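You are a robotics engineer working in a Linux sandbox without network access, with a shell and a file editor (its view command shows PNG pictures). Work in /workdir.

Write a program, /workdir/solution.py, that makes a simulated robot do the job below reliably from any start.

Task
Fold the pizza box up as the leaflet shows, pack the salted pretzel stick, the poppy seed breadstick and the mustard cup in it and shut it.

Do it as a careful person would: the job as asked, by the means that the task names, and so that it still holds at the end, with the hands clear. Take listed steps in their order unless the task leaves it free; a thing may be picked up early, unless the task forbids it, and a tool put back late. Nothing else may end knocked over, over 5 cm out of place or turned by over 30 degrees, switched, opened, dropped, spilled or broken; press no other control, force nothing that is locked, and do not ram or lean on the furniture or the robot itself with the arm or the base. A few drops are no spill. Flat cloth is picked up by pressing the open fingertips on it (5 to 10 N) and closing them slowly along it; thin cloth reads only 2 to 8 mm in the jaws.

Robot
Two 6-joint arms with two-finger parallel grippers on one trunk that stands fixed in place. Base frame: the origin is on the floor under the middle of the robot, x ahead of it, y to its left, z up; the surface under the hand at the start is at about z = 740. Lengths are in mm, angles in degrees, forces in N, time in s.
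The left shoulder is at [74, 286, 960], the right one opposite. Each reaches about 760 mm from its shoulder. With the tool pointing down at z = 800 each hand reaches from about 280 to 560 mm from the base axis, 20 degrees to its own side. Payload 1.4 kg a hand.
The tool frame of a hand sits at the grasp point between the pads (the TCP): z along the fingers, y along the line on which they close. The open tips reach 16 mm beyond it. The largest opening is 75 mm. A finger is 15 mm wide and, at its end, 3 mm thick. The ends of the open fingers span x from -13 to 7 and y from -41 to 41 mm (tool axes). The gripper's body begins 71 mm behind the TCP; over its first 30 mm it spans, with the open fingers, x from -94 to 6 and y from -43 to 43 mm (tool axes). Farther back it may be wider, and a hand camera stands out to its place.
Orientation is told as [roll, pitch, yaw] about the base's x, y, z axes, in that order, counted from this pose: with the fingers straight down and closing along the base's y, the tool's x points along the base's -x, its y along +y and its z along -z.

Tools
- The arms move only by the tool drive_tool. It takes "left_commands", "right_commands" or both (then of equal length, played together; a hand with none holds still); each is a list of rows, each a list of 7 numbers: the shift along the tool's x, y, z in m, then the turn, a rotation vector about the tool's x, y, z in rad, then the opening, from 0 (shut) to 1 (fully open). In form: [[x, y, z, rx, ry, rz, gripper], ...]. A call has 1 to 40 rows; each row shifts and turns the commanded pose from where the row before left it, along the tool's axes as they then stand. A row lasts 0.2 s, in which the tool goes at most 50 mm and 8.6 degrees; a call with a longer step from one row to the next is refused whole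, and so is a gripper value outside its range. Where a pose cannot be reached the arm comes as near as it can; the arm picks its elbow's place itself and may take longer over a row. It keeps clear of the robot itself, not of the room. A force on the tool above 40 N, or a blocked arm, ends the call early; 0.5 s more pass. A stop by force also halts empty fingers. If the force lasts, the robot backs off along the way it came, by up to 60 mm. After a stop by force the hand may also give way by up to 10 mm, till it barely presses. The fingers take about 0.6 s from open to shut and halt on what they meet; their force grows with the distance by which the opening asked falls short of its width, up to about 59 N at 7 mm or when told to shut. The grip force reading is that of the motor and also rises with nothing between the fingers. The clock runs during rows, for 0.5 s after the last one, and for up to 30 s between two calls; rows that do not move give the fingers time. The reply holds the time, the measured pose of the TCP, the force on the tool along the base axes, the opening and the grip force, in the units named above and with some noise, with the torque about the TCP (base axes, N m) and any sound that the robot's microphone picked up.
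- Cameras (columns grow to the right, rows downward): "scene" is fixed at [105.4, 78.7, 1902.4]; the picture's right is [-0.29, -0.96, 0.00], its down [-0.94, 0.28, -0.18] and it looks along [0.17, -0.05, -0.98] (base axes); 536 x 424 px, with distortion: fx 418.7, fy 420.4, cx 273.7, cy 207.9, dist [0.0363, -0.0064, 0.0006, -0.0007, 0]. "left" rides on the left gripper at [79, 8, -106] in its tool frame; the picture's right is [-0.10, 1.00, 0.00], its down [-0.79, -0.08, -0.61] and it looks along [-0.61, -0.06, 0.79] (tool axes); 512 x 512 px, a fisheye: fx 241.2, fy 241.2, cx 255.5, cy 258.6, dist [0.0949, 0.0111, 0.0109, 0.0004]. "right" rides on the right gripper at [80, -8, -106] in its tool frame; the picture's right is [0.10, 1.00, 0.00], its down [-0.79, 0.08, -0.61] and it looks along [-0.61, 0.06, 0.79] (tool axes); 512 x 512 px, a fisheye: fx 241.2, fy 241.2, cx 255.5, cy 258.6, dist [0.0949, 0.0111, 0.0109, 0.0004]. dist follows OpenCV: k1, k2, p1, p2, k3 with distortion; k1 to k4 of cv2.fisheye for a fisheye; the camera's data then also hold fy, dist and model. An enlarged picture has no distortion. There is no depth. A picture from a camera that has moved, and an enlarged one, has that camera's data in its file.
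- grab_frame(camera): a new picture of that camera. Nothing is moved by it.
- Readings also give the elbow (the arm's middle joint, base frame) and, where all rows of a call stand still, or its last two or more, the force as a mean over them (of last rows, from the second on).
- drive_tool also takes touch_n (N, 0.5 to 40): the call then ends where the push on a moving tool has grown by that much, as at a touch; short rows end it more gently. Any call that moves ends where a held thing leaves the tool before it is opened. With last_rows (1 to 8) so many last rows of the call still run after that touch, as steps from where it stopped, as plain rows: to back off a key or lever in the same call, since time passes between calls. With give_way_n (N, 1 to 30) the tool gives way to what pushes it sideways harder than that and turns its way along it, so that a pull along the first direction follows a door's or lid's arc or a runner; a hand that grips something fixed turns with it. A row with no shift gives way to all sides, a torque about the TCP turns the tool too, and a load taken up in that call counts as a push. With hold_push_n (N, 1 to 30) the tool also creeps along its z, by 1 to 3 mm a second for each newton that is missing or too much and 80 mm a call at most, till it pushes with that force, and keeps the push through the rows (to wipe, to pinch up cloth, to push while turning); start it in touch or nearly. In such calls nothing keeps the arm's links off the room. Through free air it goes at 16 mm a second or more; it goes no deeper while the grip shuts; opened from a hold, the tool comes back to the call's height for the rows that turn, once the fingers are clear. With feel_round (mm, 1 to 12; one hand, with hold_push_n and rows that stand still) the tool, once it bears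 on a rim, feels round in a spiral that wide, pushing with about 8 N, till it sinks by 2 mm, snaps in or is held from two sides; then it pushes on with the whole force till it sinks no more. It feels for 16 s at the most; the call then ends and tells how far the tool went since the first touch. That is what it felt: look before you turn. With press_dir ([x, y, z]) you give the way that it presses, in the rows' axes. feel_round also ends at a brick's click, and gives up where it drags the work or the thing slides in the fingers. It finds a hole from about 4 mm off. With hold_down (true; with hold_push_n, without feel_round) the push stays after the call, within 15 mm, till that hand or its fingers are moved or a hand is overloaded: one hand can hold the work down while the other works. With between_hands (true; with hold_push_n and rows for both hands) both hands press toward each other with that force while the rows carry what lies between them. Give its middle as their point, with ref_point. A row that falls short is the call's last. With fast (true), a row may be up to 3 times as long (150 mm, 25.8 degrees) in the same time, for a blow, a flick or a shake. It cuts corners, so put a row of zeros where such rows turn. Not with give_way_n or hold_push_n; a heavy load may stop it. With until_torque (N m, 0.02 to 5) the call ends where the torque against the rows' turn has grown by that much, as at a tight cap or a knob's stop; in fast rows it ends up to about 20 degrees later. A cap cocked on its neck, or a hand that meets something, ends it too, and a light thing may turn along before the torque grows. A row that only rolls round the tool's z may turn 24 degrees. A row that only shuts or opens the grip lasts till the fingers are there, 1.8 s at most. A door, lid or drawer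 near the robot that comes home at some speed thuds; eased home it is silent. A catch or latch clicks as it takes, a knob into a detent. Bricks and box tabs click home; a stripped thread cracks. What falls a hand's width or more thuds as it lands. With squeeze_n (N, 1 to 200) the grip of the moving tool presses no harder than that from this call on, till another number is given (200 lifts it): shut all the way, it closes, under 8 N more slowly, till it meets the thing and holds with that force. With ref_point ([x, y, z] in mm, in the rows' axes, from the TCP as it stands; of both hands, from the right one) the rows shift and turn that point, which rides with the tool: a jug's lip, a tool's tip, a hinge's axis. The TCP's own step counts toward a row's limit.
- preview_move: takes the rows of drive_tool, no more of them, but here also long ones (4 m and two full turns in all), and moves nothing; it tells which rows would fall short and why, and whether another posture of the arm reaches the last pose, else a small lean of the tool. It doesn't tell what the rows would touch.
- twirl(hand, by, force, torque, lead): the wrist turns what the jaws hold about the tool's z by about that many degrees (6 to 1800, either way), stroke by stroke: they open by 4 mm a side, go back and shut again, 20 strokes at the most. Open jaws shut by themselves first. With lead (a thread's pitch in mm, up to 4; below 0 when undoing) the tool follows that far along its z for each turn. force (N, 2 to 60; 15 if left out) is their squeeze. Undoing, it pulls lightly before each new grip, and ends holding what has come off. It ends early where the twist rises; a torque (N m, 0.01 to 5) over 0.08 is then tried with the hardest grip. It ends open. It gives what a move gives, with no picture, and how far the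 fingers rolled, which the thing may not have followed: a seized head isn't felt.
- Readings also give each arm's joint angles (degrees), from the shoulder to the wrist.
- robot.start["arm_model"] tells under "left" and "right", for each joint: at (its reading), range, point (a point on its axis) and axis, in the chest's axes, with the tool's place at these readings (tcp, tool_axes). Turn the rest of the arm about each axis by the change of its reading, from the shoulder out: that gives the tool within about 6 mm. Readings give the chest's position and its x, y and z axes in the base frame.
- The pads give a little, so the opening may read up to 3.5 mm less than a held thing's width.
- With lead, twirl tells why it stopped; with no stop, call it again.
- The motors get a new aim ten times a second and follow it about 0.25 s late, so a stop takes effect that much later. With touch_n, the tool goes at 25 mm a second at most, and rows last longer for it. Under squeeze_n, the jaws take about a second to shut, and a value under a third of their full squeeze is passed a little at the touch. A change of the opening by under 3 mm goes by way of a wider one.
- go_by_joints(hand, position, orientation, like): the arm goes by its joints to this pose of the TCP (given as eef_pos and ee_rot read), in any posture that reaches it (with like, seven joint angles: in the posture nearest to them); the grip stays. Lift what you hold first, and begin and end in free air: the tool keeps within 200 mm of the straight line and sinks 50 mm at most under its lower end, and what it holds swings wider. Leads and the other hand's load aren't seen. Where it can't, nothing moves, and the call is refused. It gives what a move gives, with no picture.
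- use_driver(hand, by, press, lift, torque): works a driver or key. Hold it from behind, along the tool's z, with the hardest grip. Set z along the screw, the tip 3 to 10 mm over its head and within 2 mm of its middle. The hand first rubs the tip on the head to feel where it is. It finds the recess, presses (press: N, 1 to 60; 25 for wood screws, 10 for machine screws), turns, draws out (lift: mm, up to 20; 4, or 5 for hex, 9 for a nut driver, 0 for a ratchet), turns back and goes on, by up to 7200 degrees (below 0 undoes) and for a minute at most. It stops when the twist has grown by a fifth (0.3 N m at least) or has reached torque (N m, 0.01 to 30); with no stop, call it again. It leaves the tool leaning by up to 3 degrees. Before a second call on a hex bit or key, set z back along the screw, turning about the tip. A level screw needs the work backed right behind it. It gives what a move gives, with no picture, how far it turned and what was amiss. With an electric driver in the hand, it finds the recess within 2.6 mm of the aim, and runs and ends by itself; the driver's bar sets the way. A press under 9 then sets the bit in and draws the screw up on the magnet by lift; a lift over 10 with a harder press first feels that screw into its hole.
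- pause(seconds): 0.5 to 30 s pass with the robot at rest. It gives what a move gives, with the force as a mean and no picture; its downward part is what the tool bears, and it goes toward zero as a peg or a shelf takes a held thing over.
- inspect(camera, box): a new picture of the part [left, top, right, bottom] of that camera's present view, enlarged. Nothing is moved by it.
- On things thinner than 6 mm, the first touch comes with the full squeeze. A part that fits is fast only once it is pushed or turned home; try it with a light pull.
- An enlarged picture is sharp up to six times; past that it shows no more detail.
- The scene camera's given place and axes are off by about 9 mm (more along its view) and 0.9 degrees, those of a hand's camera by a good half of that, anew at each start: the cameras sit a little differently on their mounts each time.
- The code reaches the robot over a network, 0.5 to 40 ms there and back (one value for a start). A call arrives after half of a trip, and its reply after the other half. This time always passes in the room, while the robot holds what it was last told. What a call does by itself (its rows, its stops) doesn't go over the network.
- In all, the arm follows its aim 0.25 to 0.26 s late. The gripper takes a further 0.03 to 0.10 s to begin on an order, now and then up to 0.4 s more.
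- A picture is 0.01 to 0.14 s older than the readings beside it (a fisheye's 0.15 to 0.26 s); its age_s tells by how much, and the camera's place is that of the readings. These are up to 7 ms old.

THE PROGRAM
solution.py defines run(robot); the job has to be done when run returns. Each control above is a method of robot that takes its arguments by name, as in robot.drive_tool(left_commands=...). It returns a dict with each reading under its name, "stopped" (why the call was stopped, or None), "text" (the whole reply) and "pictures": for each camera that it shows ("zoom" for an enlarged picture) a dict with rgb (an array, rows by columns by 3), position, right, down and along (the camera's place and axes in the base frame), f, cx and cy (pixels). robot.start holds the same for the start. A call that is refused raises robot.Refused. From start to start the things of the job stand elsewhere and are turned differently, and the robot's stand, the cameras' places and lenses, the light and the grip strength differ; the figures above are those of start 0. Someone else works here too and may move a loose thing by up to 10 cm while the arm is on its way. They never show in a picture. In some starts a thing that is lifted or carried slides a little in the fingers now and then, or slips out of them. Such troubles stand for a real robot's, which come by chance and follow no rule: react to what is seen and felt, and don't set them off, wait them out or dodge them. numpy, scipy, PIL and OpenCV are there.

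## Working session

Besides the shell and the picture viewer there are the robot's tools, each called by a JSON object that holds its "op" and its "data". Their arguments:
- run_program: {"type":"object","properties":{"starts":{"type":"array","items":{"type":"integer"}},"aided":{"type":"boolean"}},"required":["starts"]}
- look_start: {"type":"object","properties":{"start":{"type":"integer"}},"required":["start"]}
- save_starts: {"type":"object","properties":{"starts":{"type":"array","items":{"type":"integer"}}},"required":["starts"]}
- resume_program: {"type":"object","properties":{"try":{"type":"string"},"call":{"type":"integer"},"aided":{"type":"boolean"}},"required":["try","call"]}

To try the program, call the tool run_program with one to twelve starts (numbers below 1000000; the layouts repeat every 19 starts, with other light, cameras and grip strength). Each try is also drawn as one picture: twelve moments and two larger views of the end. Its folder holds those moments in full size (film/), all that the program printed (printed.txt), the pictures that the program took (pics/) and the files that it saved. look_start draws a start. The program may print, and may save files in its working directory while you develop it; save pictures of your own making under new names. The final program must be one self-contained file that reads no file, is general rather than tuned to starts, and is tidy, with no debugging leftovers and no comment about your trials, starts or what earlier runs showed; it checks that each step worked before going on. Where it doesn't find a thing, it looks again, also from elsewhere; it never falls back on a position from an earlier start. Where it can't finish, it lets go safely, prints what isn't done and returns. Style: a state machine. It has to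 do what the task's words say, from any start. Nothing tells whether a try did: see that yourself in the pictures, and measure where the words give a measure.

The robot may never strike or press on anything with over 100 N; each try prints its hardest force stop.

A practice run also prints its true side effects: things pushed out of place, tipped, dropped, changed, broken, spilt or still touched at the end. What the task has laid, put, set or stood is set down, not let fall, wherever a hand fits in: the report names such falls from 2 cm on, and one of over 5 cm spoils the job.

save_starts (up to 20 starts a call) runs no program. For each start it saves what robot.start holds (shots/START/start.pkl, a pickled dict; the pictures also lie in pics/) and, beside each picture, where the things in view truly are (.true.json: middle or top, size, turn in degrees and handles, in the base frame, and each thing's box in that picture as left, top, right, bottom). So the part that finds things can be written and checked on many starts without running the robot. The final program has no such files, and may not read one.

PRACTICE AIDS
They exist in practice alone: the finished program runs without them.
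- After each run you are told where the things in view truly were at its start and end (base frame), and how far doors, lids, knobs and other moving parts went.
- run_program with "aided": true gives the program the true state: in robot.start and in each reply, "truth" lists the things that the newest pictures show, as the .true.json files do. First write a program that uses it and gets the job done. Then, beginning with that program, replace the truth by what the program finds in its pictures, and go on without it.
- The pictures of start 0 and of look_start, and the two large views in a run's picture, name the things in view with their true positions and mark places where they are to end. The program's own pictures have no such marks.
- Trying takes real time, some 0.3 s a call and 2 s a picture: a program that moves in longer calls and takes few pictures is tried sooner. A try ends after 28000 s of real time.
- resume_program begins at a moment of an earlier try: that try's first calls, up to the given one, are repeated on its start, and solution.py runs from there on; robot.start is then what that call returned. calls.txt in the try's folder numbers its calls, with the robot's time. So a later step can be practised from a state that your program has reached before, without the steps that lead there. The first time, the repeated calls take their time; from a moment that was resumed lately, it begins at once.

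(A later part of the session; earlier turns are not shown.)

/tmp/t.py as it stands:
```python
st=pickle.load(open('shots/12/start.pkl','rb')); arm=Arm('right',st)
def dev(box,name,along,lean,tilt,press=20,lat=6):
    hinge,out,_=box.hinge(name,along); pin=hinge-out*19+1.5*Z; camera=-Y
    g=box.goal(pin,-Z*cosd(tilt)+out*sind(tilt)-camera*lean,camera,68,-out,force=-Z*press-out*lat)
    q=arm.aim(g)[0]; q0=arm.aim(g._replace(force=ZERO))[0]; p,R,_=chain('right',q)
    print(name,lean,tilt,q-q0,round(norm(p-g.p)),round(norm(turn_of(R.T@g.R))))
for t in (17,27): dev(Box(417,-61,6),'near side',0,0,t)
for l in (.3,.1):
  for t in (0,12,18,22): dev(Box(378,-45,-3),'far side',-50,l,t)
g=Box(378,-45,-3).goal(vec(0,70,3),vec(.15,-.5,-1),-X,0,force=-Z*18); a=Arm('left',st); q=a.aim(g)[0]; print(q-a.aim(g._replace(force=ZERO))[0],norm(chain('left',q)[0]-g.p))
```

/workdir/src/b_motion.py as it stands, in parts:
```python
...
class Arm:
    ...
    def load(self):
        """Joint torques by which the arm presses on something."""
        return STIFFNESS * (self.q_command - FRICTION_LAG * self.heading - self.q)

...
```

```bash
cd /workdir && cat dev/prims.py; cat dev/exp.py; cat mk.sh rs.sh
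```

```text
def pinch(G,arm,name,along,length,camera,lean,top=34,press=17,squeeze=14,split=0):
    box=G.box; hinge,out,_=box.folded({name:0}).hinge(name,along); edge=hinge+out*length-1.5*Z; pin=edge-out*76+3*Z
    def fingers(tilt): return -Z*cosd(tilt)+out*sind(tilt)-camera*lean
    def outer(back,lift,**k): return box.goal(edge+out*back+lift*Z,fingers(-4),camera,75,out,**k)
    def pose(tilt,width,force=ZERO,lift=0,**k): return box.goal(pin+lift*Z,fingers(tilt),camera,width,-out,force=force,**k)
    push=-Z*press-out*5.5
    G.move({arm:[outer(6,60,step=FREE),outer(6,8,step=20),outer(6,0,step=2.7,force=-Z*1.5),outer(0,0,step=3,force=-Z*2-out*4),outer(0,0,force=-Z*2-out*4),pose(-3.5,75,push)]})
    G.move({arm:[pose(-3.5,73,push,opening=0)]*4},squeeze_n=squeeze); G.show('shut',arm)
    way=[]; pin=edge-out*(arm.width+2)+3*Z
    for a in np.linspace(4,top,8):
        x,z=arm.width-length+length*cosd(a),length*sind(a)-3; way.append(pose(atand(z,x),np.hypot(x,z),push+out*2.5*a/top,opening=0))
    for w in ([[w] for w in way] if split else [way]): G.move({arm:w}); G.show('tilt %.0f'%G.reply[arm.hand+'_grasp_force'],arm)
    G.wait(2)
    G.move({arm:[pose(atand(z,x),75),pose(atand(z,x),75,lift=10),pose(0,75,lift=45)]}); G.show('rel',arm); G.see()
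def hold(G,arm,point,fingers,camera=-X,force=22,width=0,bias=ZERO):
    def g(lift,**k): return G.box.goal(vec(*point,3+lift),fingers,camera,width,**k)
    G.move({arm:[g(75,step=FREE),g(7,step=20),g(0,step=2),g(0,force=-Z*force),g(0,force=-Z*force+bias)]}); 
def release(G,arm,lift=75):
    g=arm.goal._replace(p=arm.pose()[0],step=20)
    G.move({arm:[g._replace(force=ZERO),g._replace(force=ZERO,p=g.p+lift*Z)]})
def sweep(G,arm,name,along,length,camera,lean,slant=-12,split=0):
    box=G.box; hinge,out,_=box.folded({name:0}).hinge(name,along); start=box.angles[name]; depth=min(20,length*sind(start)-1)
    def pose(a,back=0,lift=0,fc=0,fl=0,r=length,**k):
        _,d,m=box.folded({name:a}).hinge(name,along); tilt=np.interp(a,(50,100),(slant,0))
        return box.goal(hinge+d*r-m*1.5+out*back+lift*Z,-Z*cosd(tilt)+out*sind(tilt)-camera*lean,camera,50,out,np.interp(a,(35,60,85,105),(depth,18,18,0)),force=m*fl-d*fc,**k)
    def need(a): return min(.27*(a-start),np.interp(a,(50,75,135),(5.5,5,5)))
    G.move({arm:[pose(start,6,35,step=FREE),pose(start,6,6,step=12),pose(start,6,step=3),pose(start,fc=4.5,step=3)]}); G.show('hook',arm)
    way=[pose(a,fc=np.interp(a,(25,70),(4.5,0)),fl=need(a)) for a in np.arange(start+6,86,7)]
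    for w in ([[w] for w in way] if split else [way]): G.move({arm:w}); G.show('up',arm)
    G.move({arm:[pose(a,fl=np.interp(a,(90,135),(5,7.5)),r=np.interp(a,(85,105),(length,length-11))) for a in np.linspace(92,135,7)]}); G.show('over',arm)
    G.wait(7)
    G.move({arm:[pose(a,r=length-10) for a in (130,115,100,85,70)]+[pose(70,lift=40)]}); G.show('rel',arm); G.see()
def follow(G,arm,pose,stages,normal,slack=8,more=.8,tag=''):
    extra=0
    for stage in stages:
        G.move({arm:[pose(a,extra=extra) for a in stage]})
        for i in range(3):
            g=arm.goal; lag=G.box.axes@normal(stage[-1])@(g.p+g.R@g.at-arm.point(g.at))
            G.show('%s%d lag %d +%.1f'%(tag,stage[-1],lag,extra),arm)
            if lag<slack: break
            extra+=more; G.move({arm:[pose(stage[-1],extra=extra)]})
def ear(G,arm,name,fingers,camera):
    box=G.box; s=1 if 'far' in name else -1; e=1 if 'back' in name else -1
    def pose(a,off=7,lift=0,extra=None,**k):
        h,d,m=box.folded({name:a}).hinge(name,s*128); c=camera-Y*e*(s<0)*np.interp(a,(20,100),(1.2,0))
        return box.goal(h+d*41-m*off+lift*Z,fingers,c,0,force=ZERO if extra is None else m*(min(1.1,a/10)+extra),**k)
    G.move({arm:[pose(0,24,45,step=FREE),pose(0,24,step=15)]})
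    follow(G,arm,pose,[(0,15,30,45),(60,75,90),(105,120,135)]+[(145,155)]*(e>0),lambda a:box.folded({name:a}).hinge(name)[2])
    G.wait(3 if e<0 else 6)
    G.move({arm:[pose(a) for a in (140,125,105,85)[e<0:]]+[pose(70,lift=45)]}); G.show('rel',arm); G.see()
def ears(G,end):
    e=1 if end=='back' else -1; W,H=(G.L,G.R)[::e]
    G.move({H:[G.box.goal(vec(0,-e*50,80),vec(.1,e*.4,-1),-X,0,step=FREE)],W:[G.box.goal(vec(50,e*150,85),vec(0,-e*.2,-1),-X,0,step=FREE)]}); G.look(W.hand); G.see()
    hold(G,H,(0,-e*50),vec(.1,e*.4,-1),force=12)
    ear(G,W,'far %s ear'%end,vec(0,-e*.2,-1),-X)
    ear(G,W,'near %s ear'%end,vec(0,-e*.2,-1),-X)
    release(G,H)
def carry(G,arm,name,along,camera,x,y,yaw):
    def g(box,lift,w,**k):
        h,d,m=box.folded({name:85}).hinge(name,along)
        return box.goal(h+d*24+lift*Z,-d,camera,w,**k)
    b=G.box; to=Box(x,y,yaw)
    G.move({arm:[g(b,60,45,step=FREE),g(b,0,45,step=15),g(b,0,22),g(b,0,10),g(b,0,0),g(b,0,0)]},squeeze_n=200); G.show('grip',arm)
    G.move({arm:[g(to,0,0,step=12)]}); G.show('carry',arm)
    G.move({arm:[g(to,0,45),g(to,0,45),g(to,60,45)]}); G.show('let',arm); G.see()
def side(G,name,lean):
    R=G.R; L=G.L; s=1 if 'far' in name else -1
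    G.move({L:[G.box.goal(vec(-s*50,80,80),vec(.1,-.5,-1),-X,0,step=FREE)],R:[G.box.goal(vec(s*110,-70,75),vec(0,.2,-1),-Y,75,step=FREE)]}); G.look('right'); G.see()
    hold(G,L,(-s*50,50),vec(.1,-.5,-1),bias=s*3*X)
    for i in range(3):
        if G.box.angles[name]<7: pinch(G,R,name,-55,51.5,-Y,0,top=30)
    sweep(G,R,name,-45,51.5,-Y,lean)
    release(G,L)
def swung(g,pivot,w,shift=ZERO):
    T=turn(w); return g._replace(p=pivot+T@(g.p-pivot)+shift,R=T@g.R)
def park(hand):
    s=1 if hand=='left' else -1
    return Goal(vec(230,s*480,1000),axes(-Z,rz(s*30)@-X),75,step=FREE)
def tip_front(G,arm,H,name='near side',top=38):
    b=G.box; h,d,m=b.folded({name:88}).hinge(name,55); P=vec(0,-101.5,1.5)
    def g(a,lift=0,w=0,f=0,**k): return b.goal(P+rx(a)@(h+d*24-P)+lift*Z,rx(a-30)@-d,Y,w,force=rx(a)@Z*f,**k)
    hold(G,H,(-5,-124),vec(.05,.75,-1),force=18)
    G.move({arm:[g(0,70,45,step=FREE),g(0,0,45,step=15),g(0,0,22),g(0,0,10),g(0),g(0)]},squeeze_n=200); G.show('grip',arm)
    G.move({arm:[g(a,f=3) for a in np.linspace(4,top,7)]}); G.show('t',arm)
    G.wait(6)
    G.move({arm:[g(a) for a in (28,20)]})
    g0=H.goal._replace(p=H.pose()[0],step=20,force=ZERO)
    G.move({H:[g0,g0._replace(p=g0.p-g0.R[:,2]*120)]})
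    G.move({arm:[g(a) for a in (14,8,4,0)]+[g(0),g(0,0,45),g(0,0,45),g(0,70,45)]}); G.show('let',arm); G.see()
def raise_front(G,arm,u=0):
    box=G.box; c0=box.angles['front wall']
    def wall(fw,roll): return box.folded({'front wall':fw,'wall top':roll*.94,'inner wall':roll*.06}).hinge('inner wall',u)
    def fork(c,back=0,lift=0,f=0,**k):
        h,d,m=wall(c,0); z=rx(90-max(c,50))@-Z
        return box.goal(h+d*50.4-m*1.5-Y*back+lift*Z,z+.1*X,-X,36,-Y,22,force=f*(m*min(2.6,(c-c0)*.1)-d*np.interp(c,(20,50),(2.5,0))),**k)
    def grip(fw,roll,f=0,w=0,out=0):
        h,d,m=wall(fw,roll); return box.goal(h+d*(out-6.5),-d+.1*X,-X,w,force=rx(-fw)@Z*f,step=12)
    G.move({arm:[fork(c0,45,45,step=FREE),fork(c0,14,step=12),fork(c0,f=1,step=4)]+[fork(c,f=1) for c in np.linspace(c0+4,52,6)]}); G.show('fork',arm)
    G.move({arm:[grip(52,6,2.4,w,o) for w,o in ((24,30),(14,20),(12,10),(12,0),(12,0),(12,0),(0,0),(0,0),(0,0))]},squeeze_n=200); G.show('grip',arm)
    G.move({arm:[grip(c,12,2) for c in (60,68,76,84,88)]}); G.show('up',arm)
    G.wait(3)
    for fw,roll in ((60,50),(35,85),(22,106)): G.move({arm:[grip(fw,roll,-4.5)]}); G.show('roll%d'%roll,arm)
    G.wait(6)
    G.move({arm:[grip(30,90,-2),grip(40,68),grip(40,68,w=40),grip(40,68,w=40),grip(40,68,w=40,out=75)]}); G.show('let',arm); G.see()
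def roll(G,arm,u=0):
    box=G.box
    def outer(fw,w=75,tilt=53,f=0,back=0,**k):
        h,d,m=box.folded({'front wall':fw}).hinge('front wall',u); z=rx(tilt)@-Z
        return box.goal(h+d*41-m*1.5-z*back,z,-X,w,-Y,force=m*f+Y*extra,**k)
    def pose(v,z,w,tilt,fv,fz): return box.goal(vec(u,v,z),rx(tilt)@-Z,-X,w,Y,force=vec(0,fv+extra,fz),step=9)
    extra=0; c0=box.angles['front wall']
    G.move({arm:[outer(c0-9,back=110,step=FREE)._replace(p=outer(c0,back=100).p+50*Z),outer(c0-9,back=80),outer(c0-9,step=12)]+[outer(c,f=(c-c0)*.06) for c in np.linspace(c0,80,7)]}); G.show('o',arm)
    for st in [0,(-65,79,53,43,3,0),(-60,69,51,31,2.5,-1.5),(-58,58,49,18,1.5,-4),(-58,50,48,9,0,-8),(-61,42,46,6,-2,-10),(-66,33,40,4,-3,-9),(-73,25,32,2,-2,-6),(-81,19,23,0,-1,-4),(-80,9,24,0,0,-9)]:
        for i in range(3):
            G.move({arm:[pose(*st) if st else outer(88,f=3.2)]}); g=arm.goal; e=(g.p+g.R@g.at-arm.point(g.at))@box.axes[:,1]; extra=np.clip(extra+.12*e,-2,2)
            if abs(e)<2: break
        if st and st[1]<20: G.show('z%d %d %.1f'%(st and st[1],G.reply[arm.hand+'_grasp_force'],extra),arm)
def snap(G,arm,u=0):
    box=G.box
    def P(): print([round(G.fresh[k]['now'],1) for k in ('front wall','wall top','inner wall')],arm.width,G.reply['right_grasp_force'])
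    G.move({arm:[box.goal(vec(u,-103,11),-Z,-X,w,-Y,opening=0) for w in (16,10,10,10,10)]},squeeze_n=200); P()
    print([l[:90] for l in G.reply['text'].split('\n') if not l.startswith(('left','right'))]); print([k for k in G.reply if not k.startswith(('left','right'))]); print(G.fresh['inner wall'])
    G.wait(2); P()
    G.move({arm:[box.goal(vec(u,-98,z),-Z,-X,w) for z,w in ((11,25),(11,25),(4,25),(4,25),(4,12),(4,0),(4,0),(4,0))]}); P(); G.show('low',arm)
    G.move({arm:[box.goal(vec(u,-98,4),-Z,-X,0,force=-6*Y)]}); P()
    G.move({arm:[box.goal(vec(u,-93,6),-Z,-X,w,Y,force=-7*Y) for w in (20,30,30,30)]}); P(); G.show('pull',arm)
    G.move({arm:[box.goal(vec(u,-98,z),-Z,-X,w) for z,w in ((8,30),(75,30))]}); P()
def on_front(box,w=0,up=0,f=0,**k): return box.goal(vec(0,-98,22+up),-Z,-X,w,force=-Z*f,**k)
def on_lid(box,w=0,up=0,f=0,**k):
    h,d,m=box.hinge('lid',-30); return box.goal(h+d*(168+up),-d,-X,w,force=m*f,**k)
def back_wall(G,H,W):
    b=G.box; to=Box(b.x,b.y,27)
    G.move({H:[on_front(b,50,80,step=FREE),on_front(b,50,step=15)]+[on_front(b,w) for w in (30,15,0,0)]},squeeze_n=200); G.show('grip',H)
    G.move({H:[on_front(b.tipped(25,3))]+[on_front(to.tipped(40,3))]}); G.show('tip',H)
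    t=to.tipped(40)
    G.move({W:[on_lid(t,75,95,step=FREE),on_lid(t,75,step=20)]+[on_lid(t,w) for w in (45,20,8,0,0)]},squeeze_n=200); G.show('grip',W); G.look()
    G.move({H:[on_front(to.tipped(a)) for a in (34,28,22,16,10,5,0)]+[on_front(to,f=6)],W:[on_lid(to.tipped(a).folded({'back wall':c}),f=1) for a,c in zip((34,28,22,16,10,5,0),np.linspace(10,65,7))]}); G.show('up',W)
    G.move({W:[on_lid(to.folded({'back wall':c}),f=1) for c in (72,79,86,91)]}); G.show('up',W)
    G.wait(6); t=to.folded({'back wall':55})
    G.move({W:[on_lid(to.folded({'back wall':c})) for c in (85,78,70,62,55)]+[on_lid(t,75),on_lid(t,75),on_lid(t,75,95)]}); G.show('let',W); G.look(); G.see()
def wing(G,H,W,name,top=152,r=33):
    b0=Box(380,-70,35,G.box.angles); b=b0.tipped(62-b0.angles['back wall']-b0.angles['lid'])
    def g(a,w=0,up=0,f=0,**k):
        h,e,m=b.folded({name:a}).hinge(name,308); d=b.hinge('lid')[1]
        return b.goal(h+e*r+d*up,-d,-e,w,**k)
    a0=b.angles[name]
    G.move({W:[g(a0,60,95,step=FREE)]}); G.move({H:[on_front(b0.tipped(10,3)),on_front(b,f=5)]})
    G.move({W:[g(a0,60,step=20)]+[g(a0,w) for w in (35,15,5,0,0)]},squeeze_n=200); G.show('grip',W)
    for st in ((15,30,45),(60,75,90),(105,120,135),(top,)):
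        if st[0]>a0: G.move({W:[g(a) for a in st]}); G.show('w%d'%st[-1],W)
    G.look(H.hand); G.wait(6)
    G.move({W:[g(a) for a in (135,120,105,90)]+[g(90,25),g(90,25),g(90,25,95)]}); G.show('let',W); G.box=b0.folded(G.see().angles)
def flap(G,H,W,top=120):
    b=Box(380,-55,-6,G.box.angles); name='flap'; c=b.angles['back wall']
    def g(a,c,w=0,up=0,f=0,**k):
        bx=b.folded({name:a,'back wall':c}); h,d,m=bx.hinge(name,0)
        return bx.goal(h+d*(16+up),-d+X*.6,-X,w,force=-bx.hinge('lid')[2]*f,**k)
    G.move({H:[on_front(b.tipped(8,3)),on_front(b,f=5)]})
    G.move({W:[g(0,c,75,70,step=FREE),g(0,c,75,step=20)]+[g(0,c,w) for w in (45,20,8,0,0)]},squeeze_n=200); G.show('grip',W)
    for st in ((15,30,45),(60,75,90),(100,110,top)):
        G.move({W:[g(a,min(c,158-a),f=.9) for a in st]}); G.show('f%d'%st[-1],W)
    G.look(H.hand); G.wait(6)
    G.move({W:[g(a,min(c,158-a)) for a in (105,90,72)]+[g(72,c,25),g(72,c,25),g(72,c,25,60)]}); G.show('let',W); G.see()
def lid_at(b,t): return b.folded({'back wall':min(t,90),'lid':max(0,t-90)})
def lower(G,H,W):
    b=G.box; t0=b.angles['back wall']+b.angles['lid']
    def g(t,off=0,up=0,f=1,**k):
        h,d,m=lid_at(b,t).hinge('lid'); s=np.interp(t,(70,110,155),(165,140,115))
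        N=f*np.interp(t,(t0,t0+45,92,112,140,155),(0,.9,1,1.8,2.1,1.9))
        return b.goal(h+d*(s+up)-m*(4+off),rx(np.interp(t,(30,90,150),(18,40,50)))@-Y+.4*X,-X,0,force=N*(m-.4*d),**k)
    def top(lift,**k): return b.goal(vec(0,-97,56+lift),rx(42)@-Z,-X,0,**k)
    G.move({H:[top(50,step=FREE),top(7,step=20),top(0,step=2),top(0,force=-Z*15),top(0,force=-Z*15+Y*3)],W:[g(t0,25,70,0,step=FREE)]}); G.show('top',H)
    G.move({W:[g(t0,25,0,0,step=20)]+[g(t) for t in np.linspace(t0,90,9)]}); G.show('90',W)
    for st in ((97,104,111,116),(122,128,134),(138,142,146),(150,155)): G.move({W:[g(t) for t in st]}); G.show('t%d'%st[-1],W)
    G.move({H:[top(0),top(4),top(4)._replace(p=top(4).p-top(4).R[:,2]*60)]})
    G.look(H.hand); G.see()
def tuck(G,H,W):
    b=G.box; l0=b.angles['lid']; a0=b.angles['flap']
    def g(lid,a,back=0,f=1,more=0,**k):
        bx=b.folded({'back wall':90,'lid':lid,'flap':a}); _,d,m=bx.hinge('lid'); h,e,n=bx.hinge('flap')
        up,low=h-d*26-m*1.5,h+e*27-n*1.5; z=rx(-90)@unit(up-low)
        return b.goal((up+low)/2-z*back,z,-X,norm(up-low)+more,force=f*(m*.9-d*(a-a0)*.085),**k)
    G.move({H:[g(l0,a0,70,0,15)._replace(p=g(l0,a0,60).p-b.axes[:,1]*60),g(l0,a0,50,0,15),g(l0,a0,8,0,10,step=12),g(l0,a0,step=4)]}); G.show('cap',H)
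    def back(lift,**k): return b.goal(vec(0,96,57+lift),vec(.1,-.5,-1),-X,0,**k)
    G.move({W:[W.goal._replace(force=ZERO,p=W.goal.p+25*Z),back(50),back(7,step=20),back(0,step=2),back(0,force=-9*Z)]}); G.show('back',W)
    for st in (((67,80),(68,92)),((69,100),(70,106)),((74,106),(78,106)),((80,106),(82,104))):
        G.move({H:[g(*x) for x in st]}); G.show('f%d,%d'%st[-1],H)
    G.look(H.hand)
    G.move({H:[b.goal(vec(0,-97,55),rx(t)@-Z,-X,32,-Y,force=-Z*f) for t,f in ((40,1),(20,2),(0,4),(0,10))]}); G.show('shut',H); print(G.heard.count('click'))
    G.wait(8); G.show('w',H)
    release(G,H,60); G.show('relH',H); release(G,W,60); G.wait(5); G.show('relW',W); G.look(H.hand)
def put(G,arm,name,u,v,camera,width,z0,squeeze):
    t=G.truth[name]; c=vec(*t['centre']); b=G.box
    toward=unit((SHOULDER[arm.hand]-c)*vec(1,1,0)); cam=rz(t['yaw'])@X if 'stick' in name else toward; cam=cam*np.sign(cam@toward)
    def at(lift,w,**k): return Goal(vec(c[0],c[1],z0+5+TIP+lift),axes(-Z,cam),w,**k)
    def to(lift,w,**k): return b.goal(vec(u,v,8+lift),-Z,camera,w,**k)
    G.move({arm:[at(110,width+24,step=FREE),at(40,width+24),at(0,width+24,step=10)]}); F0=G.robot.pause(seconds=1)[arm.hand+'_ft_force']
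    G.move({arm:[at(0,0)]*3},squeeze_n=squeeze); print('grip',arm.width,G.reply[arm.hand+'_grasp_force'])
    G.move({arm:[at(30,0,step=8),at(170 if 'cup' in name else 100,0,step=20)]}); print('lift',arm.width,F0,G.robot.pause(seconds=1)[arm.hand+'_ft_force']); G.look(arm.hand)
    G.move({arm:[to(185 if 'cup' in name else 100,0,step=25),to(20,0,step=15),to(0,0,step=5)]}); print(G.truth[name]['centre'])
    G.move({arm:[to(0,width+10)]*2+[to(100,width+10,step=15)]},squeeze_n=200); G.look(arm.hand); print(b.local(vec(*G.truth[name]['centre'])),G.truth[name]['yaw'])
import pickle
np.set_printoptions(precision=1,suppress=True,linewidth=200)
NAMES={'side':'side','front ear':'front ear','back ear':'back ear','lid wing':'wing'}
class Exp(Body):
    def __init__(s,robot,state=None):
        Body.__init__(s,robot); s.truth={}; s.calls=0
        for h,a in s.arms.items(): a.cal=CAL[h][0]; a.resync(a.width)
        s.L,s.R=s.arms['left'],s.arms['right']
        if state:
            d=pickle.loads(bytes.fromhex(state)); s.truth=d.pop('truth',{})
            for h,d in d.items(): s.arms[h].__dict__.update(d); s.arms[h].goal=Goal(*d['goal'])
        s.note(robot.start); s.see()
    def dump(s,name):
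        open(name+'.hex','w').write(pickle.dumps({'truth':s.truth,**{h:{**a.__dict__,'goal':tuple(a.goal)} for h,a in s.arms.items()}}).hex()); print('DUMP',name,'t',s.reply['time'])
    def sync(s):
        for a in s.arms.values():
            p,R=a.reading; s.take(s.robot.go_by_joints(hand=a.hand,position=p.tolist(),orientation=s.reply[a.hand+'_ee_rot'])); a.reading=(p,R); a.q=solve_joints(a.hand,p,R)[0]; a.resync(a.width)
    def take(s,r): Body.take(s,r); s.note(r)
    def wait(s,t): s.take(s.robot.pause(seconds=t))
    def note(s,r):
        s.fresh={x['name'].replace('pizza box ',''):x for x in r.get('truth',[])}
        f=s.fresh
        if 'back wall' not in f and 'lid' in f and 'pizza box' in f:
            b=f['pizza box']; d=(np.array(f['lid']['centre'])-f['lid']['pivot'])@rz(b['yaw']); f['back wall']={'now':atand(d[2],d[1])%360*(1 if d[2]>-20 and (d[1]<0 or d[2]>0) else 0)-f['lid']['now']-b['tilt']}
        s.truth.update(f)
    def angles(s,only=None):
        b=s.truth['pizza box']; N={'left side':'ls','right side':'rs','front wall':'fw','wall top':'top','inner wall':'in','back wall':'bw','lid':'lid','lid flap':'flap'}
        new={N.get(k) or ''.join(x[0] for x in k.split()):round(v['now']) for k,v in sorted(s.fresh.items()) if 'now' in v}; old=s.__dict__.setdefault('old',{})
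        t=' '.join(['|%d %d %d %d %d'%(*b['centre'],b['yaw'],b['tilt'])]+['%s=%d'%(k,v) for k,v in new.items() if abs(v-old.get(k,0))>1.5]); old.update({k:v for k,v in new.items() if abs(v-old.get(k,0))>1.5}); return t
    def look(s,cam='scene'):
        r=s.robot.grab_frame(camera=cam); s.note(r)
        if cam=='scene': s.sc=r['pictures'][cam]
    def zoom(s,P=(0,0,0),half=170):
        if not hasattr(s,'sc'): s.look()
        c=s.sc; d=s.box.world(vec(*P))-c['position']; z=d@c['along']; x=c['cx']+c['f']*(d@c['right'])/z; y=c['cy']+c['f']*(d@c['down'])/z; w=half*c['f']/z
        s.note(s.robot.inspect(camera='scene',box=[int(max(0,x-w)),int(max(0,y-w*.79)),int(min(535,x+w)),int(min(423,y+w*.79))]))
    def see(s):
        PV={'left side':(-96.5,0),'right side':(96.5,0),'back wall':(0,101.5),'front wall':(0,-101.5)}
        a=[(0,0)];b=[s.truth['pizza box']['centre'][:2]]
        for k,v in s.fresh.items():
            if k in PV and 'pivot' in v: a.append(PV[k]); b.append(v['pivot'][:2])
        a=np.array(a)@[1,1j];b=np.array(b)@[1,1j]; z=((b-b.mean())*np.conj(a-a.mean())).sum()+1e4*np.exp(1j*np.radians(s.truth['pizza box']['yaw'])); z/=abs(z); o=b.mean()-z*a.mean()
        ang={k.replace('left','near').replace('right','far').replace('lid ',''):v['now'] for k,v in s.truth.items() if 'now' in v}
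        s.box=Box(o.real,o.imag,np.degrees(np.angle(z))).folded(ang); return s.box
    def show(s,tag,a):
        at=a.goal.at*vec(1,0,0)+vec(0,np.sign(a.goal.at[1])*a.width/2,TIP)
        print(tag,s.box.local(a.point(at)),'F',a.push(a.goal.at)@s.box.axes,a.width,s.angles())
cat src/a_base.py src/b_motion.py src/c_box.py dev/cal12.py dev/exp.py dev/prims.py - > solution.py
(echo "STATE='$(cat runs/$1_start*/${2:-a}.hex)'"; cat e.py) | sh mk.sh; tail -1 runs/$1_start*/calls.txt
```

```bash
cd /workdir && cat dev/off.py dev/offline_cal.py dev/cal12.py dev/arm1.py; cat t.py; cat e.py; cat mont.py; ls runs | tail -30; ls runs/079_start12 runs/079_start12/pics | head -40
```

```text
import sys
exec(''.join(open('/workdir/src/'+f).read() for f in sorted(__import__('os').listdir('/workdir/src')) if f.endswith('.py')))
np.set_printoptions(precision=1,suppress=True,linewidth=200)
def seg(a,b,n=12): return np.linspace(a,b,n)
def hand_points(w):
    P=[]
    for s in (1,-1):
        for x0,x1 in ((6,6),(-4,-77)):
            P+= [seg((x0,s*(w/2+3),16),(x1,s*(w/2+(25 if x1>0 else 12)),-71),20), seg((x0,s*(w/2+1),16),(x1,s*(w/2+1),-71),20)]
        for x in (6,-94): P.append(seg((x,s*43,-71),(x,s*43,-130),6))
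        P.append(seg((6,s*43,-71),(-94,s*43,-71)))
    P.append(seg((0,0,-130),(85,0,-115)))
    P.append(np.array([(88+a,b,-112+c) for a in (-18,18) for b in (-20,20) for c in (-18,18)]))
    return np.vstack(P)
def clearance(box,g,names):
    P=box.local(g.p+hand_points(g.opening)@g.R.T); best=1e9
    for n in names:
        R,t=box.frame(n); Q=(P-t)@R; poly=np.array(PANELS[n].outline,np.float32)
        d=np.array([max(0,-cv2.pointPolygonTest(poly,(float(q[0]),float(q[1])),True)) for q in Q])
        best=min(best,np.hypot(d,Q[:,2]).min())
    return best
def trunk(g):
    P=g.p+hand_points(g.opening)@g.R.T
    d=np.hypot(np.maximum(P[:,0]-163,0),np.maximum(abs(P[:,2]-860)-12,0)).min()
    for s in (1,-1): d=min(d,np.hypot(np.maximum(np.hypot(P[:,0]-60,P[:,1]-300*s)-60,0),np.maximum(P[:,2]-1010,0)).min())
    return d
import pickle,json,glob,time
def truth(f):
    T=json.load(open(f)); T=T if isinstance(T,list) else T['things']; return {t['name']:t for t in T}
def draw(view,box,scale=1):
    im=cv2.resize(np.clip(view.image*np.where(view.seen,1,.5)[...,None],0,255).astype('u1'),None,fx=scale,fy=scale); e=expected_edges(view,box)
    for p,o in zip(e.pixel,e.outer): cv2.circle(im,tuple(int(c) for c in ((p+.5)*scale)),1,(255,0,0) if o else (0,0,255),-1)
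    return im
def save(ims,cols):
    ims=list(ims); ims+=[0*ims[0]]*(-len(ims)%cols); cv2.imwrite('/workdir/m.png',np.vstack([np.hstack(ims[i:i+cols]) for i in range(0,len(ims),cols)])[...,::-1])
for f in('lib1','vis1','arm1'): exec(open(f'dev/{f}.py').read())
from scipy.optimize import least_squares
def apex(z):
    v=View(z); r=v.im[...,0]; bg=np.median(r[20:120]); m=((r<bg*0.7)|(v.b<0.2)).astype('u1')[:330]
    n,lab,st,_=cv2.connectedComponentsWithStats(m); out=[]
    for i in range(1,n):
        if st[i,4]>3000 and st[i,1]+st[i,3]==330:
            y,x=np.nonzero(lab==i); k=np.argsort(y,kind='stable'); w=np.clip(y[k[30]]+1-y,0,1); out.append(A((x*w).sum()/w.sum(),y[k[:30]].mean()))
    return v,sorted(out,key=lambda a:a[0])
sets=[]
for st in (12,18):
    out,B,O=pickle.load(open(f'dev/fit{st}.pkl','rb')); D=pickle.load(open(f'runs/006_start{st}/cal.pkl','rb'))
    for h in('left','right'):
        S=[o for o in out if o[0]==h and o[11].max()<4 and np.median(abs(o[8]))<0.3]
        PR=[(A(*o[1][h+'_eef_pos']),rpy(*o[1][h+'_ee_rot'])) for o in S]; V=[View(o[2]) for o in S]
        mt=np.mean([R.T@(v.t-p) for (p,R),v in zip(PR,V)],0); mR=Rot.from_matrix([R.T@v.R for (p,R),v in zip(PR,V)]).mean().as_matrix()
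        tp=[t for t in D['tips'] if t[0]==h][1]; zv,ap=apex(tp[3]); print(ap)
        sets.append((st,h,S,PR,V,mt,mR,zv,ap,tp[1][h+'_grip_width'],B,O))
SD=np.r_[[2]*6,.3,.3,1,1,[8]*3,[1]*3,[5]*3,[.5]*3]
def res(s,x,tip):
    st,h,S,PR,V,mt,mR,zv,ap,wd,B,O=s; e=[]; Rm=rv(x[19:22])@mR; tm=mt+x[16:19]
    for o,(p,R) in zip(S,PR):
        p,R=truepose(h,x,p,R); Rt=o[3]@Rm.T; pt=o[4]-Rt@tm
        e.append(np.r_[(pt-p)/.7,Rot.from_matrix(Rt@R.T).as_rotvec(degrees=True)/.15])
    t=[(zv.px((A(tip[0],sg*(wd/2+tip[1]),tip[2])-tm)@Rm)-a)/.5 for sg,a in zip((-1,1),ap)]
    return np.r_[np.ravel(e),np.ravel(t),x/SD]
CAL={}
for s in sets:
    o=least_squares(lambda y:res(s,y[:22],y[22:]),np.r_[np.zeros(22),5,1,15],max_nfev=6); print(s[0],s[1],'tip',o.x[22:])
    o=least_squares(lambda y:res(s,y,A(4.5,2.3,15.3)),np.zeros(22),max_nfev=6); print(o.x.round(2).tolist(),o.fun[-26:-22],o.fun[:-26].reshape(-1,6).std(0)); CAL[s[0],s[1]]=(o.x,s[5],s[6])
pickle.dump(CAL,open('dev/CAL.pkl','wb'))
CAL={
'left' :[np.array(a) for a in [[0.0143, -0.5447, 0.5409, 1.802, 0.1605, -1.1139, 0.0547, 0.0875, 0.3889, 0.7482, 11.5195, -1.3392, -2.4086, 0.2832, -0.5444, 0.0037, 1.5683, 0.7403, -4.4206, -0.3686, 0.1832, -0.1822], [79.7945, 7.7553, -106.6798], [[-0.0974, -0.7869, -0.6094], [0.9952, -0.0766, -0.0601], [0.0006, -0.6123, 0.7906]]] ],
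'right' :[np.array(a) for a in [[-0.4018, -0.2467, 0.6278, -0.8124, 1.5058, -4.3042, 0.0517, -0.0294, 0.5166, 0.9099, -1.4267, -4.1146, -2.6748, -0.0423, -0.8867, -0.1004, 5.3118, 0.3385, 0.8839, -0.3298, 0.1625, -0.2663], [79.2489, -7.9, -106.3081], [[0.0982, -0.787, -0.609], [0.9952, 0.0778, 0.0599], [0.0002, -0.612, 0.7909]]] ],
}
def rx(a): c,s=cosd(a),sind(a); return np.array([[1,0,0],[0,c,-s],[0,s,c]])
def ry(a): c,s=cosd(a),sind(a); return np.array([[c,0,s],[0,1,0],[-s,0,c]])
def rz(a): c,s=cosd(a),sind(a); return np.array([[c,-s,0],[s,c,0],[0,0,1]])
def rv(w): return cv2.Rodrigues(np.radians(np.asarray(w,float)))[0]
def chain(h,q):
    p=A(60,300 if h=='left' else -300,960); R=rz(q[0]); J=[(p,Z)]
    p=p+R[:,0]*20; J.append((p,R[:,1])); R=R@ry(q[1]); p=p+R[:,2]*264; J.append((p,R[:,1]))
    R=R@ry(q[2]); p=p+R@A(-60,0,245); J.append((p,R[:,1]))
    R=R@ry(q[3]); p=p+R[:,2]*73.9; J.append((p,-R[:,0]))
    R=R@rx(-q[4]); J.append((p,-R[:,2])); R=R@rz(-q[5])
    return p+R@A(44,0,166.7),R,J
def grav(h,q):
    p,R,J=chain(h,q); M=[((J[1][0]+J[2][0])/2,1.4,1),((J[2][0]+J[3][0])/2,1.0,2),((J[3][0]+J[4][0])/2+J[4][1]*40,.45,3),(J[4][0]+R[:,2]*50,1.0,4)]
    return A(*[sum(m*((c[0]-o[0])*a[1]-(c[1]-o[1])*a[0]) for c,m,l in M if l>=i)*9.81/1000 for i,(o,a) in enumerate(J)])
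def truepose(h,x,p,R):
    q=ik(h,p,R)[0]; p,R,_=chain(h,q+x[:6]+np.r_[0,x[6:10],0]*grav(h,q))
    Rb=rv(x[13:16]); b=A(60,300 if h=='left' else -300,960)
    return Rb@(p-b)+b+x[10:13],Rb@R
def cmdpose(h,x,p,R):
    pc,Rc=p,R
    for _ in range(3):
        pt,Rt=truepose(h,x,pc,Rc); pc=pc+p-pt; Rc=R@Rt.T@Rc
    return pc,Rc
exec(open('dev/off.py').read())
for s in range(19):
  d=pickle.load(open(f'shots/{s}/start.pkl','rb')); t=truth(f'shots/{s}/pics/000_scene.true.json')['pizza box']; o=''; t0=time.time()
  for cam in ('scene','left','right'):
    b,v,a=find_blank(View(d['pictures'][cam])); e=b.pose-(*t['centre'][:2],t['yaw']); o+=' | %d %d %d %.2f'%(e[0],e[1],wrap(e[2]),a)
  print(s,o,round(time.time()-t0,1))
def run(robot):
    G=Exp(robot,STATE); R=G.R; L=G.L
    tuck(G,R,L); G.look(); G.dump('a')
import sys
from PIL import Image, ImageDraw
# usage: mont.py cols scale files...
cols=int(sys.argv[1]); sc=float(sys.argv[2]); fs=sys.argv[3:]
ims=[Image.open(f).convert('RGB') for f in fs]
ims=[i.resize((int(i.width*sc),int(i.height*sc)),Image.LANCZOS) for i in ims]
w=max(i.width for i in ims);h=max(i.height for i in ims)
W=Image.new('RGB',(w*cols,h*((len(ims)+cols-1)//cols)))
for k,i in enumerate(ims):
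    ImageDraw.Draw(i).text((2,2),fs[k].split('/')[-1][:-4],fill=(255,0,0))
    W.paste(i,((k%cols)*w,(k//cols)*h))
W.save('m.png')
050_start12
051_start12
052_start12
053_start12
054_start12
055_start12
056_start12
057_start12
058_start12
059_start12
060_start12
061_start12
062_start12
063_start12
064_start12
065_start12
066_start12
067_start12
068_start12
069_start12
070_start12
071_start12
072_start12
073_start12
074_start12
075_start12
076_start12
077_start12
078_start12
079_start12
runs/079_start12:
a.hex
calls.txt
film
film.png
pics
printed.txt
solution.py

runs/079_start12/pics:
496_right.json
496_right.png
510_right.json
510_right.png
519_right.json
519_right.png
520_scene.json
520_scene.png
```

View /workdir/start0/pics/000_scene.png

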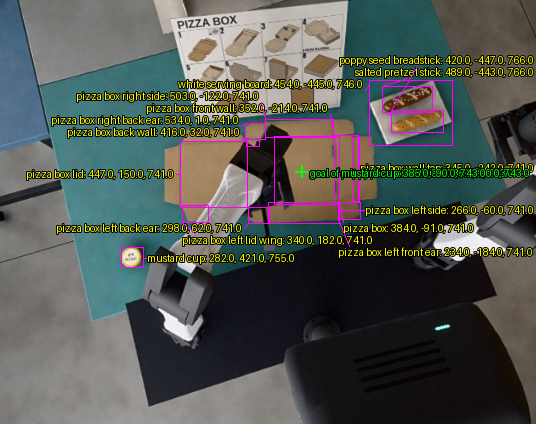

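```bash
cd /workdir && python3 -c "
import json,glob
for s in range(19):
    f=sorted(glob.glob(f'shots/{s}/pics/*scene.true.json'))[0]
    T=json.load(open(f))
    if isinstance(T,dict): T=T.get('things',T)
    o=[]
    for t in T:
        n=t['name']
        if n.startswith('pizza box '): continue
        c=t.get('centre') or t.get('top')
        o.append('%s(%d,%d,%s)'%(n[:7],c[0],c[1],round(t.get('yaw',0))))
    print(s,' '.join(o))
"
```

```text
0 pizza b(384,-91,-15) salted (489,-443,-85) poppy s(420,-447,-90) mustard(282,421,-100) white s(454,-445,-177)
1 pizza b(328,-178,3) salted (377,-477,18) poppy s(396,-544,13) mustard(423,388,-149)
2 pizza b(516,-2,11) salted (402,-337,35) poppy s(440,-396,30) mustard(508,462,-117) white s(421,-367,-57)
3 pizza b(342,-55,10) salted (351,-489,-177) poppy s(349,-419,178) mustard(303,441,-153) white s(350,-454,91)
4 pizza b(390,-101,3) salted (427,-523,-149) poppy s(393,-461,-154) mustard(472,352,97) white s(410,-492,119)
5 pizza b(478,-25,-26) salted (498,-445,-164) poppy s(481,-377,-169) mustard(523,475,107) white s(489,-411,104)
6 pizza b(475,-68,11) salted (445,-466,-161) poppy s(425,-399,-166) mustard(480,383,0)
7 pizza b(317,-1,-177) salted (325,-539,-107) poppy s(259,-516,-112) mustard(292,266,135) white s(292,-527,161)
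8 pizza b(391,-22,10) salted (448,-367,-16) poppy s(426,-433,-21) mustard(556,392,-9) white s(437,-400,-108)
9 pizza b(359,-74,17) salted (397,-431,116) poppy s(460,-403,111) mustard(321,397,51)
10 pizza b(449,-63,-14) salted (525,-443,113) poppy s(590,-417,108) mustard(461,394,-53)
11 pizza b(409,7,16) salted (393,-417,133) poppy s(446,-371,128) mustard(575,519,124) white s(420,-394,41)
12 pizza b(417,-61,6) salted (316,-386,55) poppy s(372,-429,50) mustard(230,421,170) white s(344,-408,-37)
13 pizza b(492,-154,-2) salted (476,-443,28) poppy s(507,-505,23) mustard(592,375,114) white s(491,-474,-64)
14 pizza b(302,-114,-3) salted (287,-486,143) poppy s(332,-431,138) mustard(399,386,-14)
15 pizza b(506,108,180) salted (477,-492,171) poppy s(491,-424,166) mustard(382,333,-12)
16 pizza b(516,-12,22) salted (536,-335,-44) poppy s(485,-383,-49) mustard(573,496,165) white s(510,-359,-136)
17 pizza b(421,33,168) salted (307,-532,152) poppy s(342,-471,147) mustard(348,276,34)
18 pizza b(414,-17,6) salted (548,-458,154) poppy s(581,-396,149) mustard(546,460,-28)
```

```bash
cd /workdir && tail -32 runs/006_start12/solution.py; head -20 runs/006_start12/calls.txt; cat runs/079_start12/pics/496_right.json; ls runs/079_start12/pics; python3 -c "
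import pickle
D=pickle.load(open('runs/006_start12/cal.pkl','rb')); print(D.keys()); t=D['tips'][1]; print(t[0],{k:v for k,v in t[3].items() if k!='rgb'},t[3]['rgb'].shape); print(len(D['tips']),[x[1][x[0]+'_grip_width'] for x in D['tips']])"
```

```text
        if cam=='scene': s.sc=r['pictures'][cam]
        return r['pictures'][cam]
    def zoom(s,P,half=170):
        if not hasattr(s,'sc'): s.look()
        c=s.sc; d=P-c['position']; z=d@c['along']; x=c['cx']+c['f']*(d@c['right'])/z; y=c['cy']+c['f']*(d@c['down'])/z; w=half*c['f']/z
        r=s.robot.inspect(camera='scene',box=[int(max(0,x-w)),int(max(0,y-w*.79)),int(min(535,x+w)),int(min(423,y+w*.79))]); s.note(r); s.angles()
    def box(s):
        b=s.truth['pizza box']; s.O=A(*b['centre'][:2],740); s.B=rot(Z,b['yaw'])
    def w(s,p,R,g,tip=(0,0,16)):
        Rw=s.B@R; return (s.O+s.B@A(*p)-Rw@A(*tip),Rw,g)
def run(robot):
    G=Rig(robot); G.box(); w=G.w
    park={'left':(A(230,480,1000),rpy(0,0,30),1),'right':(A(230,-480,1000),rpy(0,0,-30),1)}
    G.go(left=[park['left']],right=[park['right']])
    r=robot.grab_frame(camera='scene'); G.note(r)
    data=dict(truth=G.truth,scene=r['pictures']['scene'],start={k:v for k,v in robot.start.items() if k!='pictures'},shots=[],tips=[])
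    rng=np.random.default_rng(1)
    for h,sg in(('left',1),('right',-1)):
        P=[]
        while len(P)<26:
            z=A(rng.uniform(-.7,.9),rng.uniform(-.9,.9),-1); a=rng.uniform(-150,150)
            q=w((rng.uniform(-150,150),rng.uniform(-180,350),rng.uniform(50,150)),frame(z,rot(Z,a)@-X),1)
            if margin(h,*q[:2])>8 and q[0][1]*sg>-200 and (q[0]-q[1][:,2]*240)[0]>230 and ik(h,*q[:2])[1]>200: P.append(q)
        P.sort(key=lambda q:ik(h,*q[:2])[0][5])
        for g in(0,1):
            q=w((-40,0,70),DOWN,g); G.go(**{h:[q,q,q,q]})
            data['tips'].append((h,G.r,robot.grab_frame(camera=h)['pictures'][h],robot.inspect(camera=h,box=[160,170,350,360])['pictures']['zoom']))
        for q in P:
            G.go(**{h:[q,q,q]},step=40)
            data['shots'].append((h,G.r,robot.grab_frame(camera=h)['pictures'][h],q))
        G.go(**{h:[park[h]]})
    pickle.dump(data,open('cal.pkl','wb'))
1 2.4 s drive_tool
2 2.4 s grab_frame
3 7.6 s drive_tool
4 7.6 s grab_frame
5 7.7 s inspect
6 9.8 s drive_tool
7 9.9 s grab_frame
8 9.9 s inspect
9 14.5 s drive_tool
10 14.5 s grab_frame
11 16.9 s drive_tool
12 16.9 s grab_frame
13 20.1 s drive_tool
14 20.1 s grab_frame
15 23.9 s drive_tool
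16 23.9 s grab_frame
17 26.9 s drive_tool
18 26.9 s grab_frame
19 30.1 s drive_tool
20 30.1 s grab_frame
{"position": [285.9, -272.7, 925.6], "right": [-0.0891, 0.7587, 0.6453], "down": [0.7527, -0.373, 0.5425], "along": [0.6523, 0.5341, -0.5379], "f": 241.2, "cx": 255.5, "cy": 258.6, "fy": 241.2, "dist": [0.0949, 0.0111, 0.0109, 0.0004], "model": "fisheye", "age_s": 0.194}496_right.json
496_right.png
510_right.json
510_right.png
519_right.json
519_right.png
520_scene.json
520_scene.png
dict_keys(['truth', 'scene', 'start', 'shots', 'tips'])
left {'position': array([297.2, -64.4, 934.9]), 'right': array([-0.0113,  0.9999, -0.0069]), 'down': array([0.7856, 0.0131, 0.6186]), 'along': array([ 0.6187,  0.0016, -0.7857]), 'f': 598.9, 'cx': 257.2, 'cy': 237.2, 'age_s': 0.187} (512, 512, 3)
4 [0.0, 74.7, 0.0, 75.0]
```

```bash
cd /workdir && python3 mont.py 5 0.62 $(for s in 1 2 3 5 6 7 9 10 11 13 14 15 16 17 18; do echo shots/$s/pics/000_scene.png; done)
```

```text
(no output)
```

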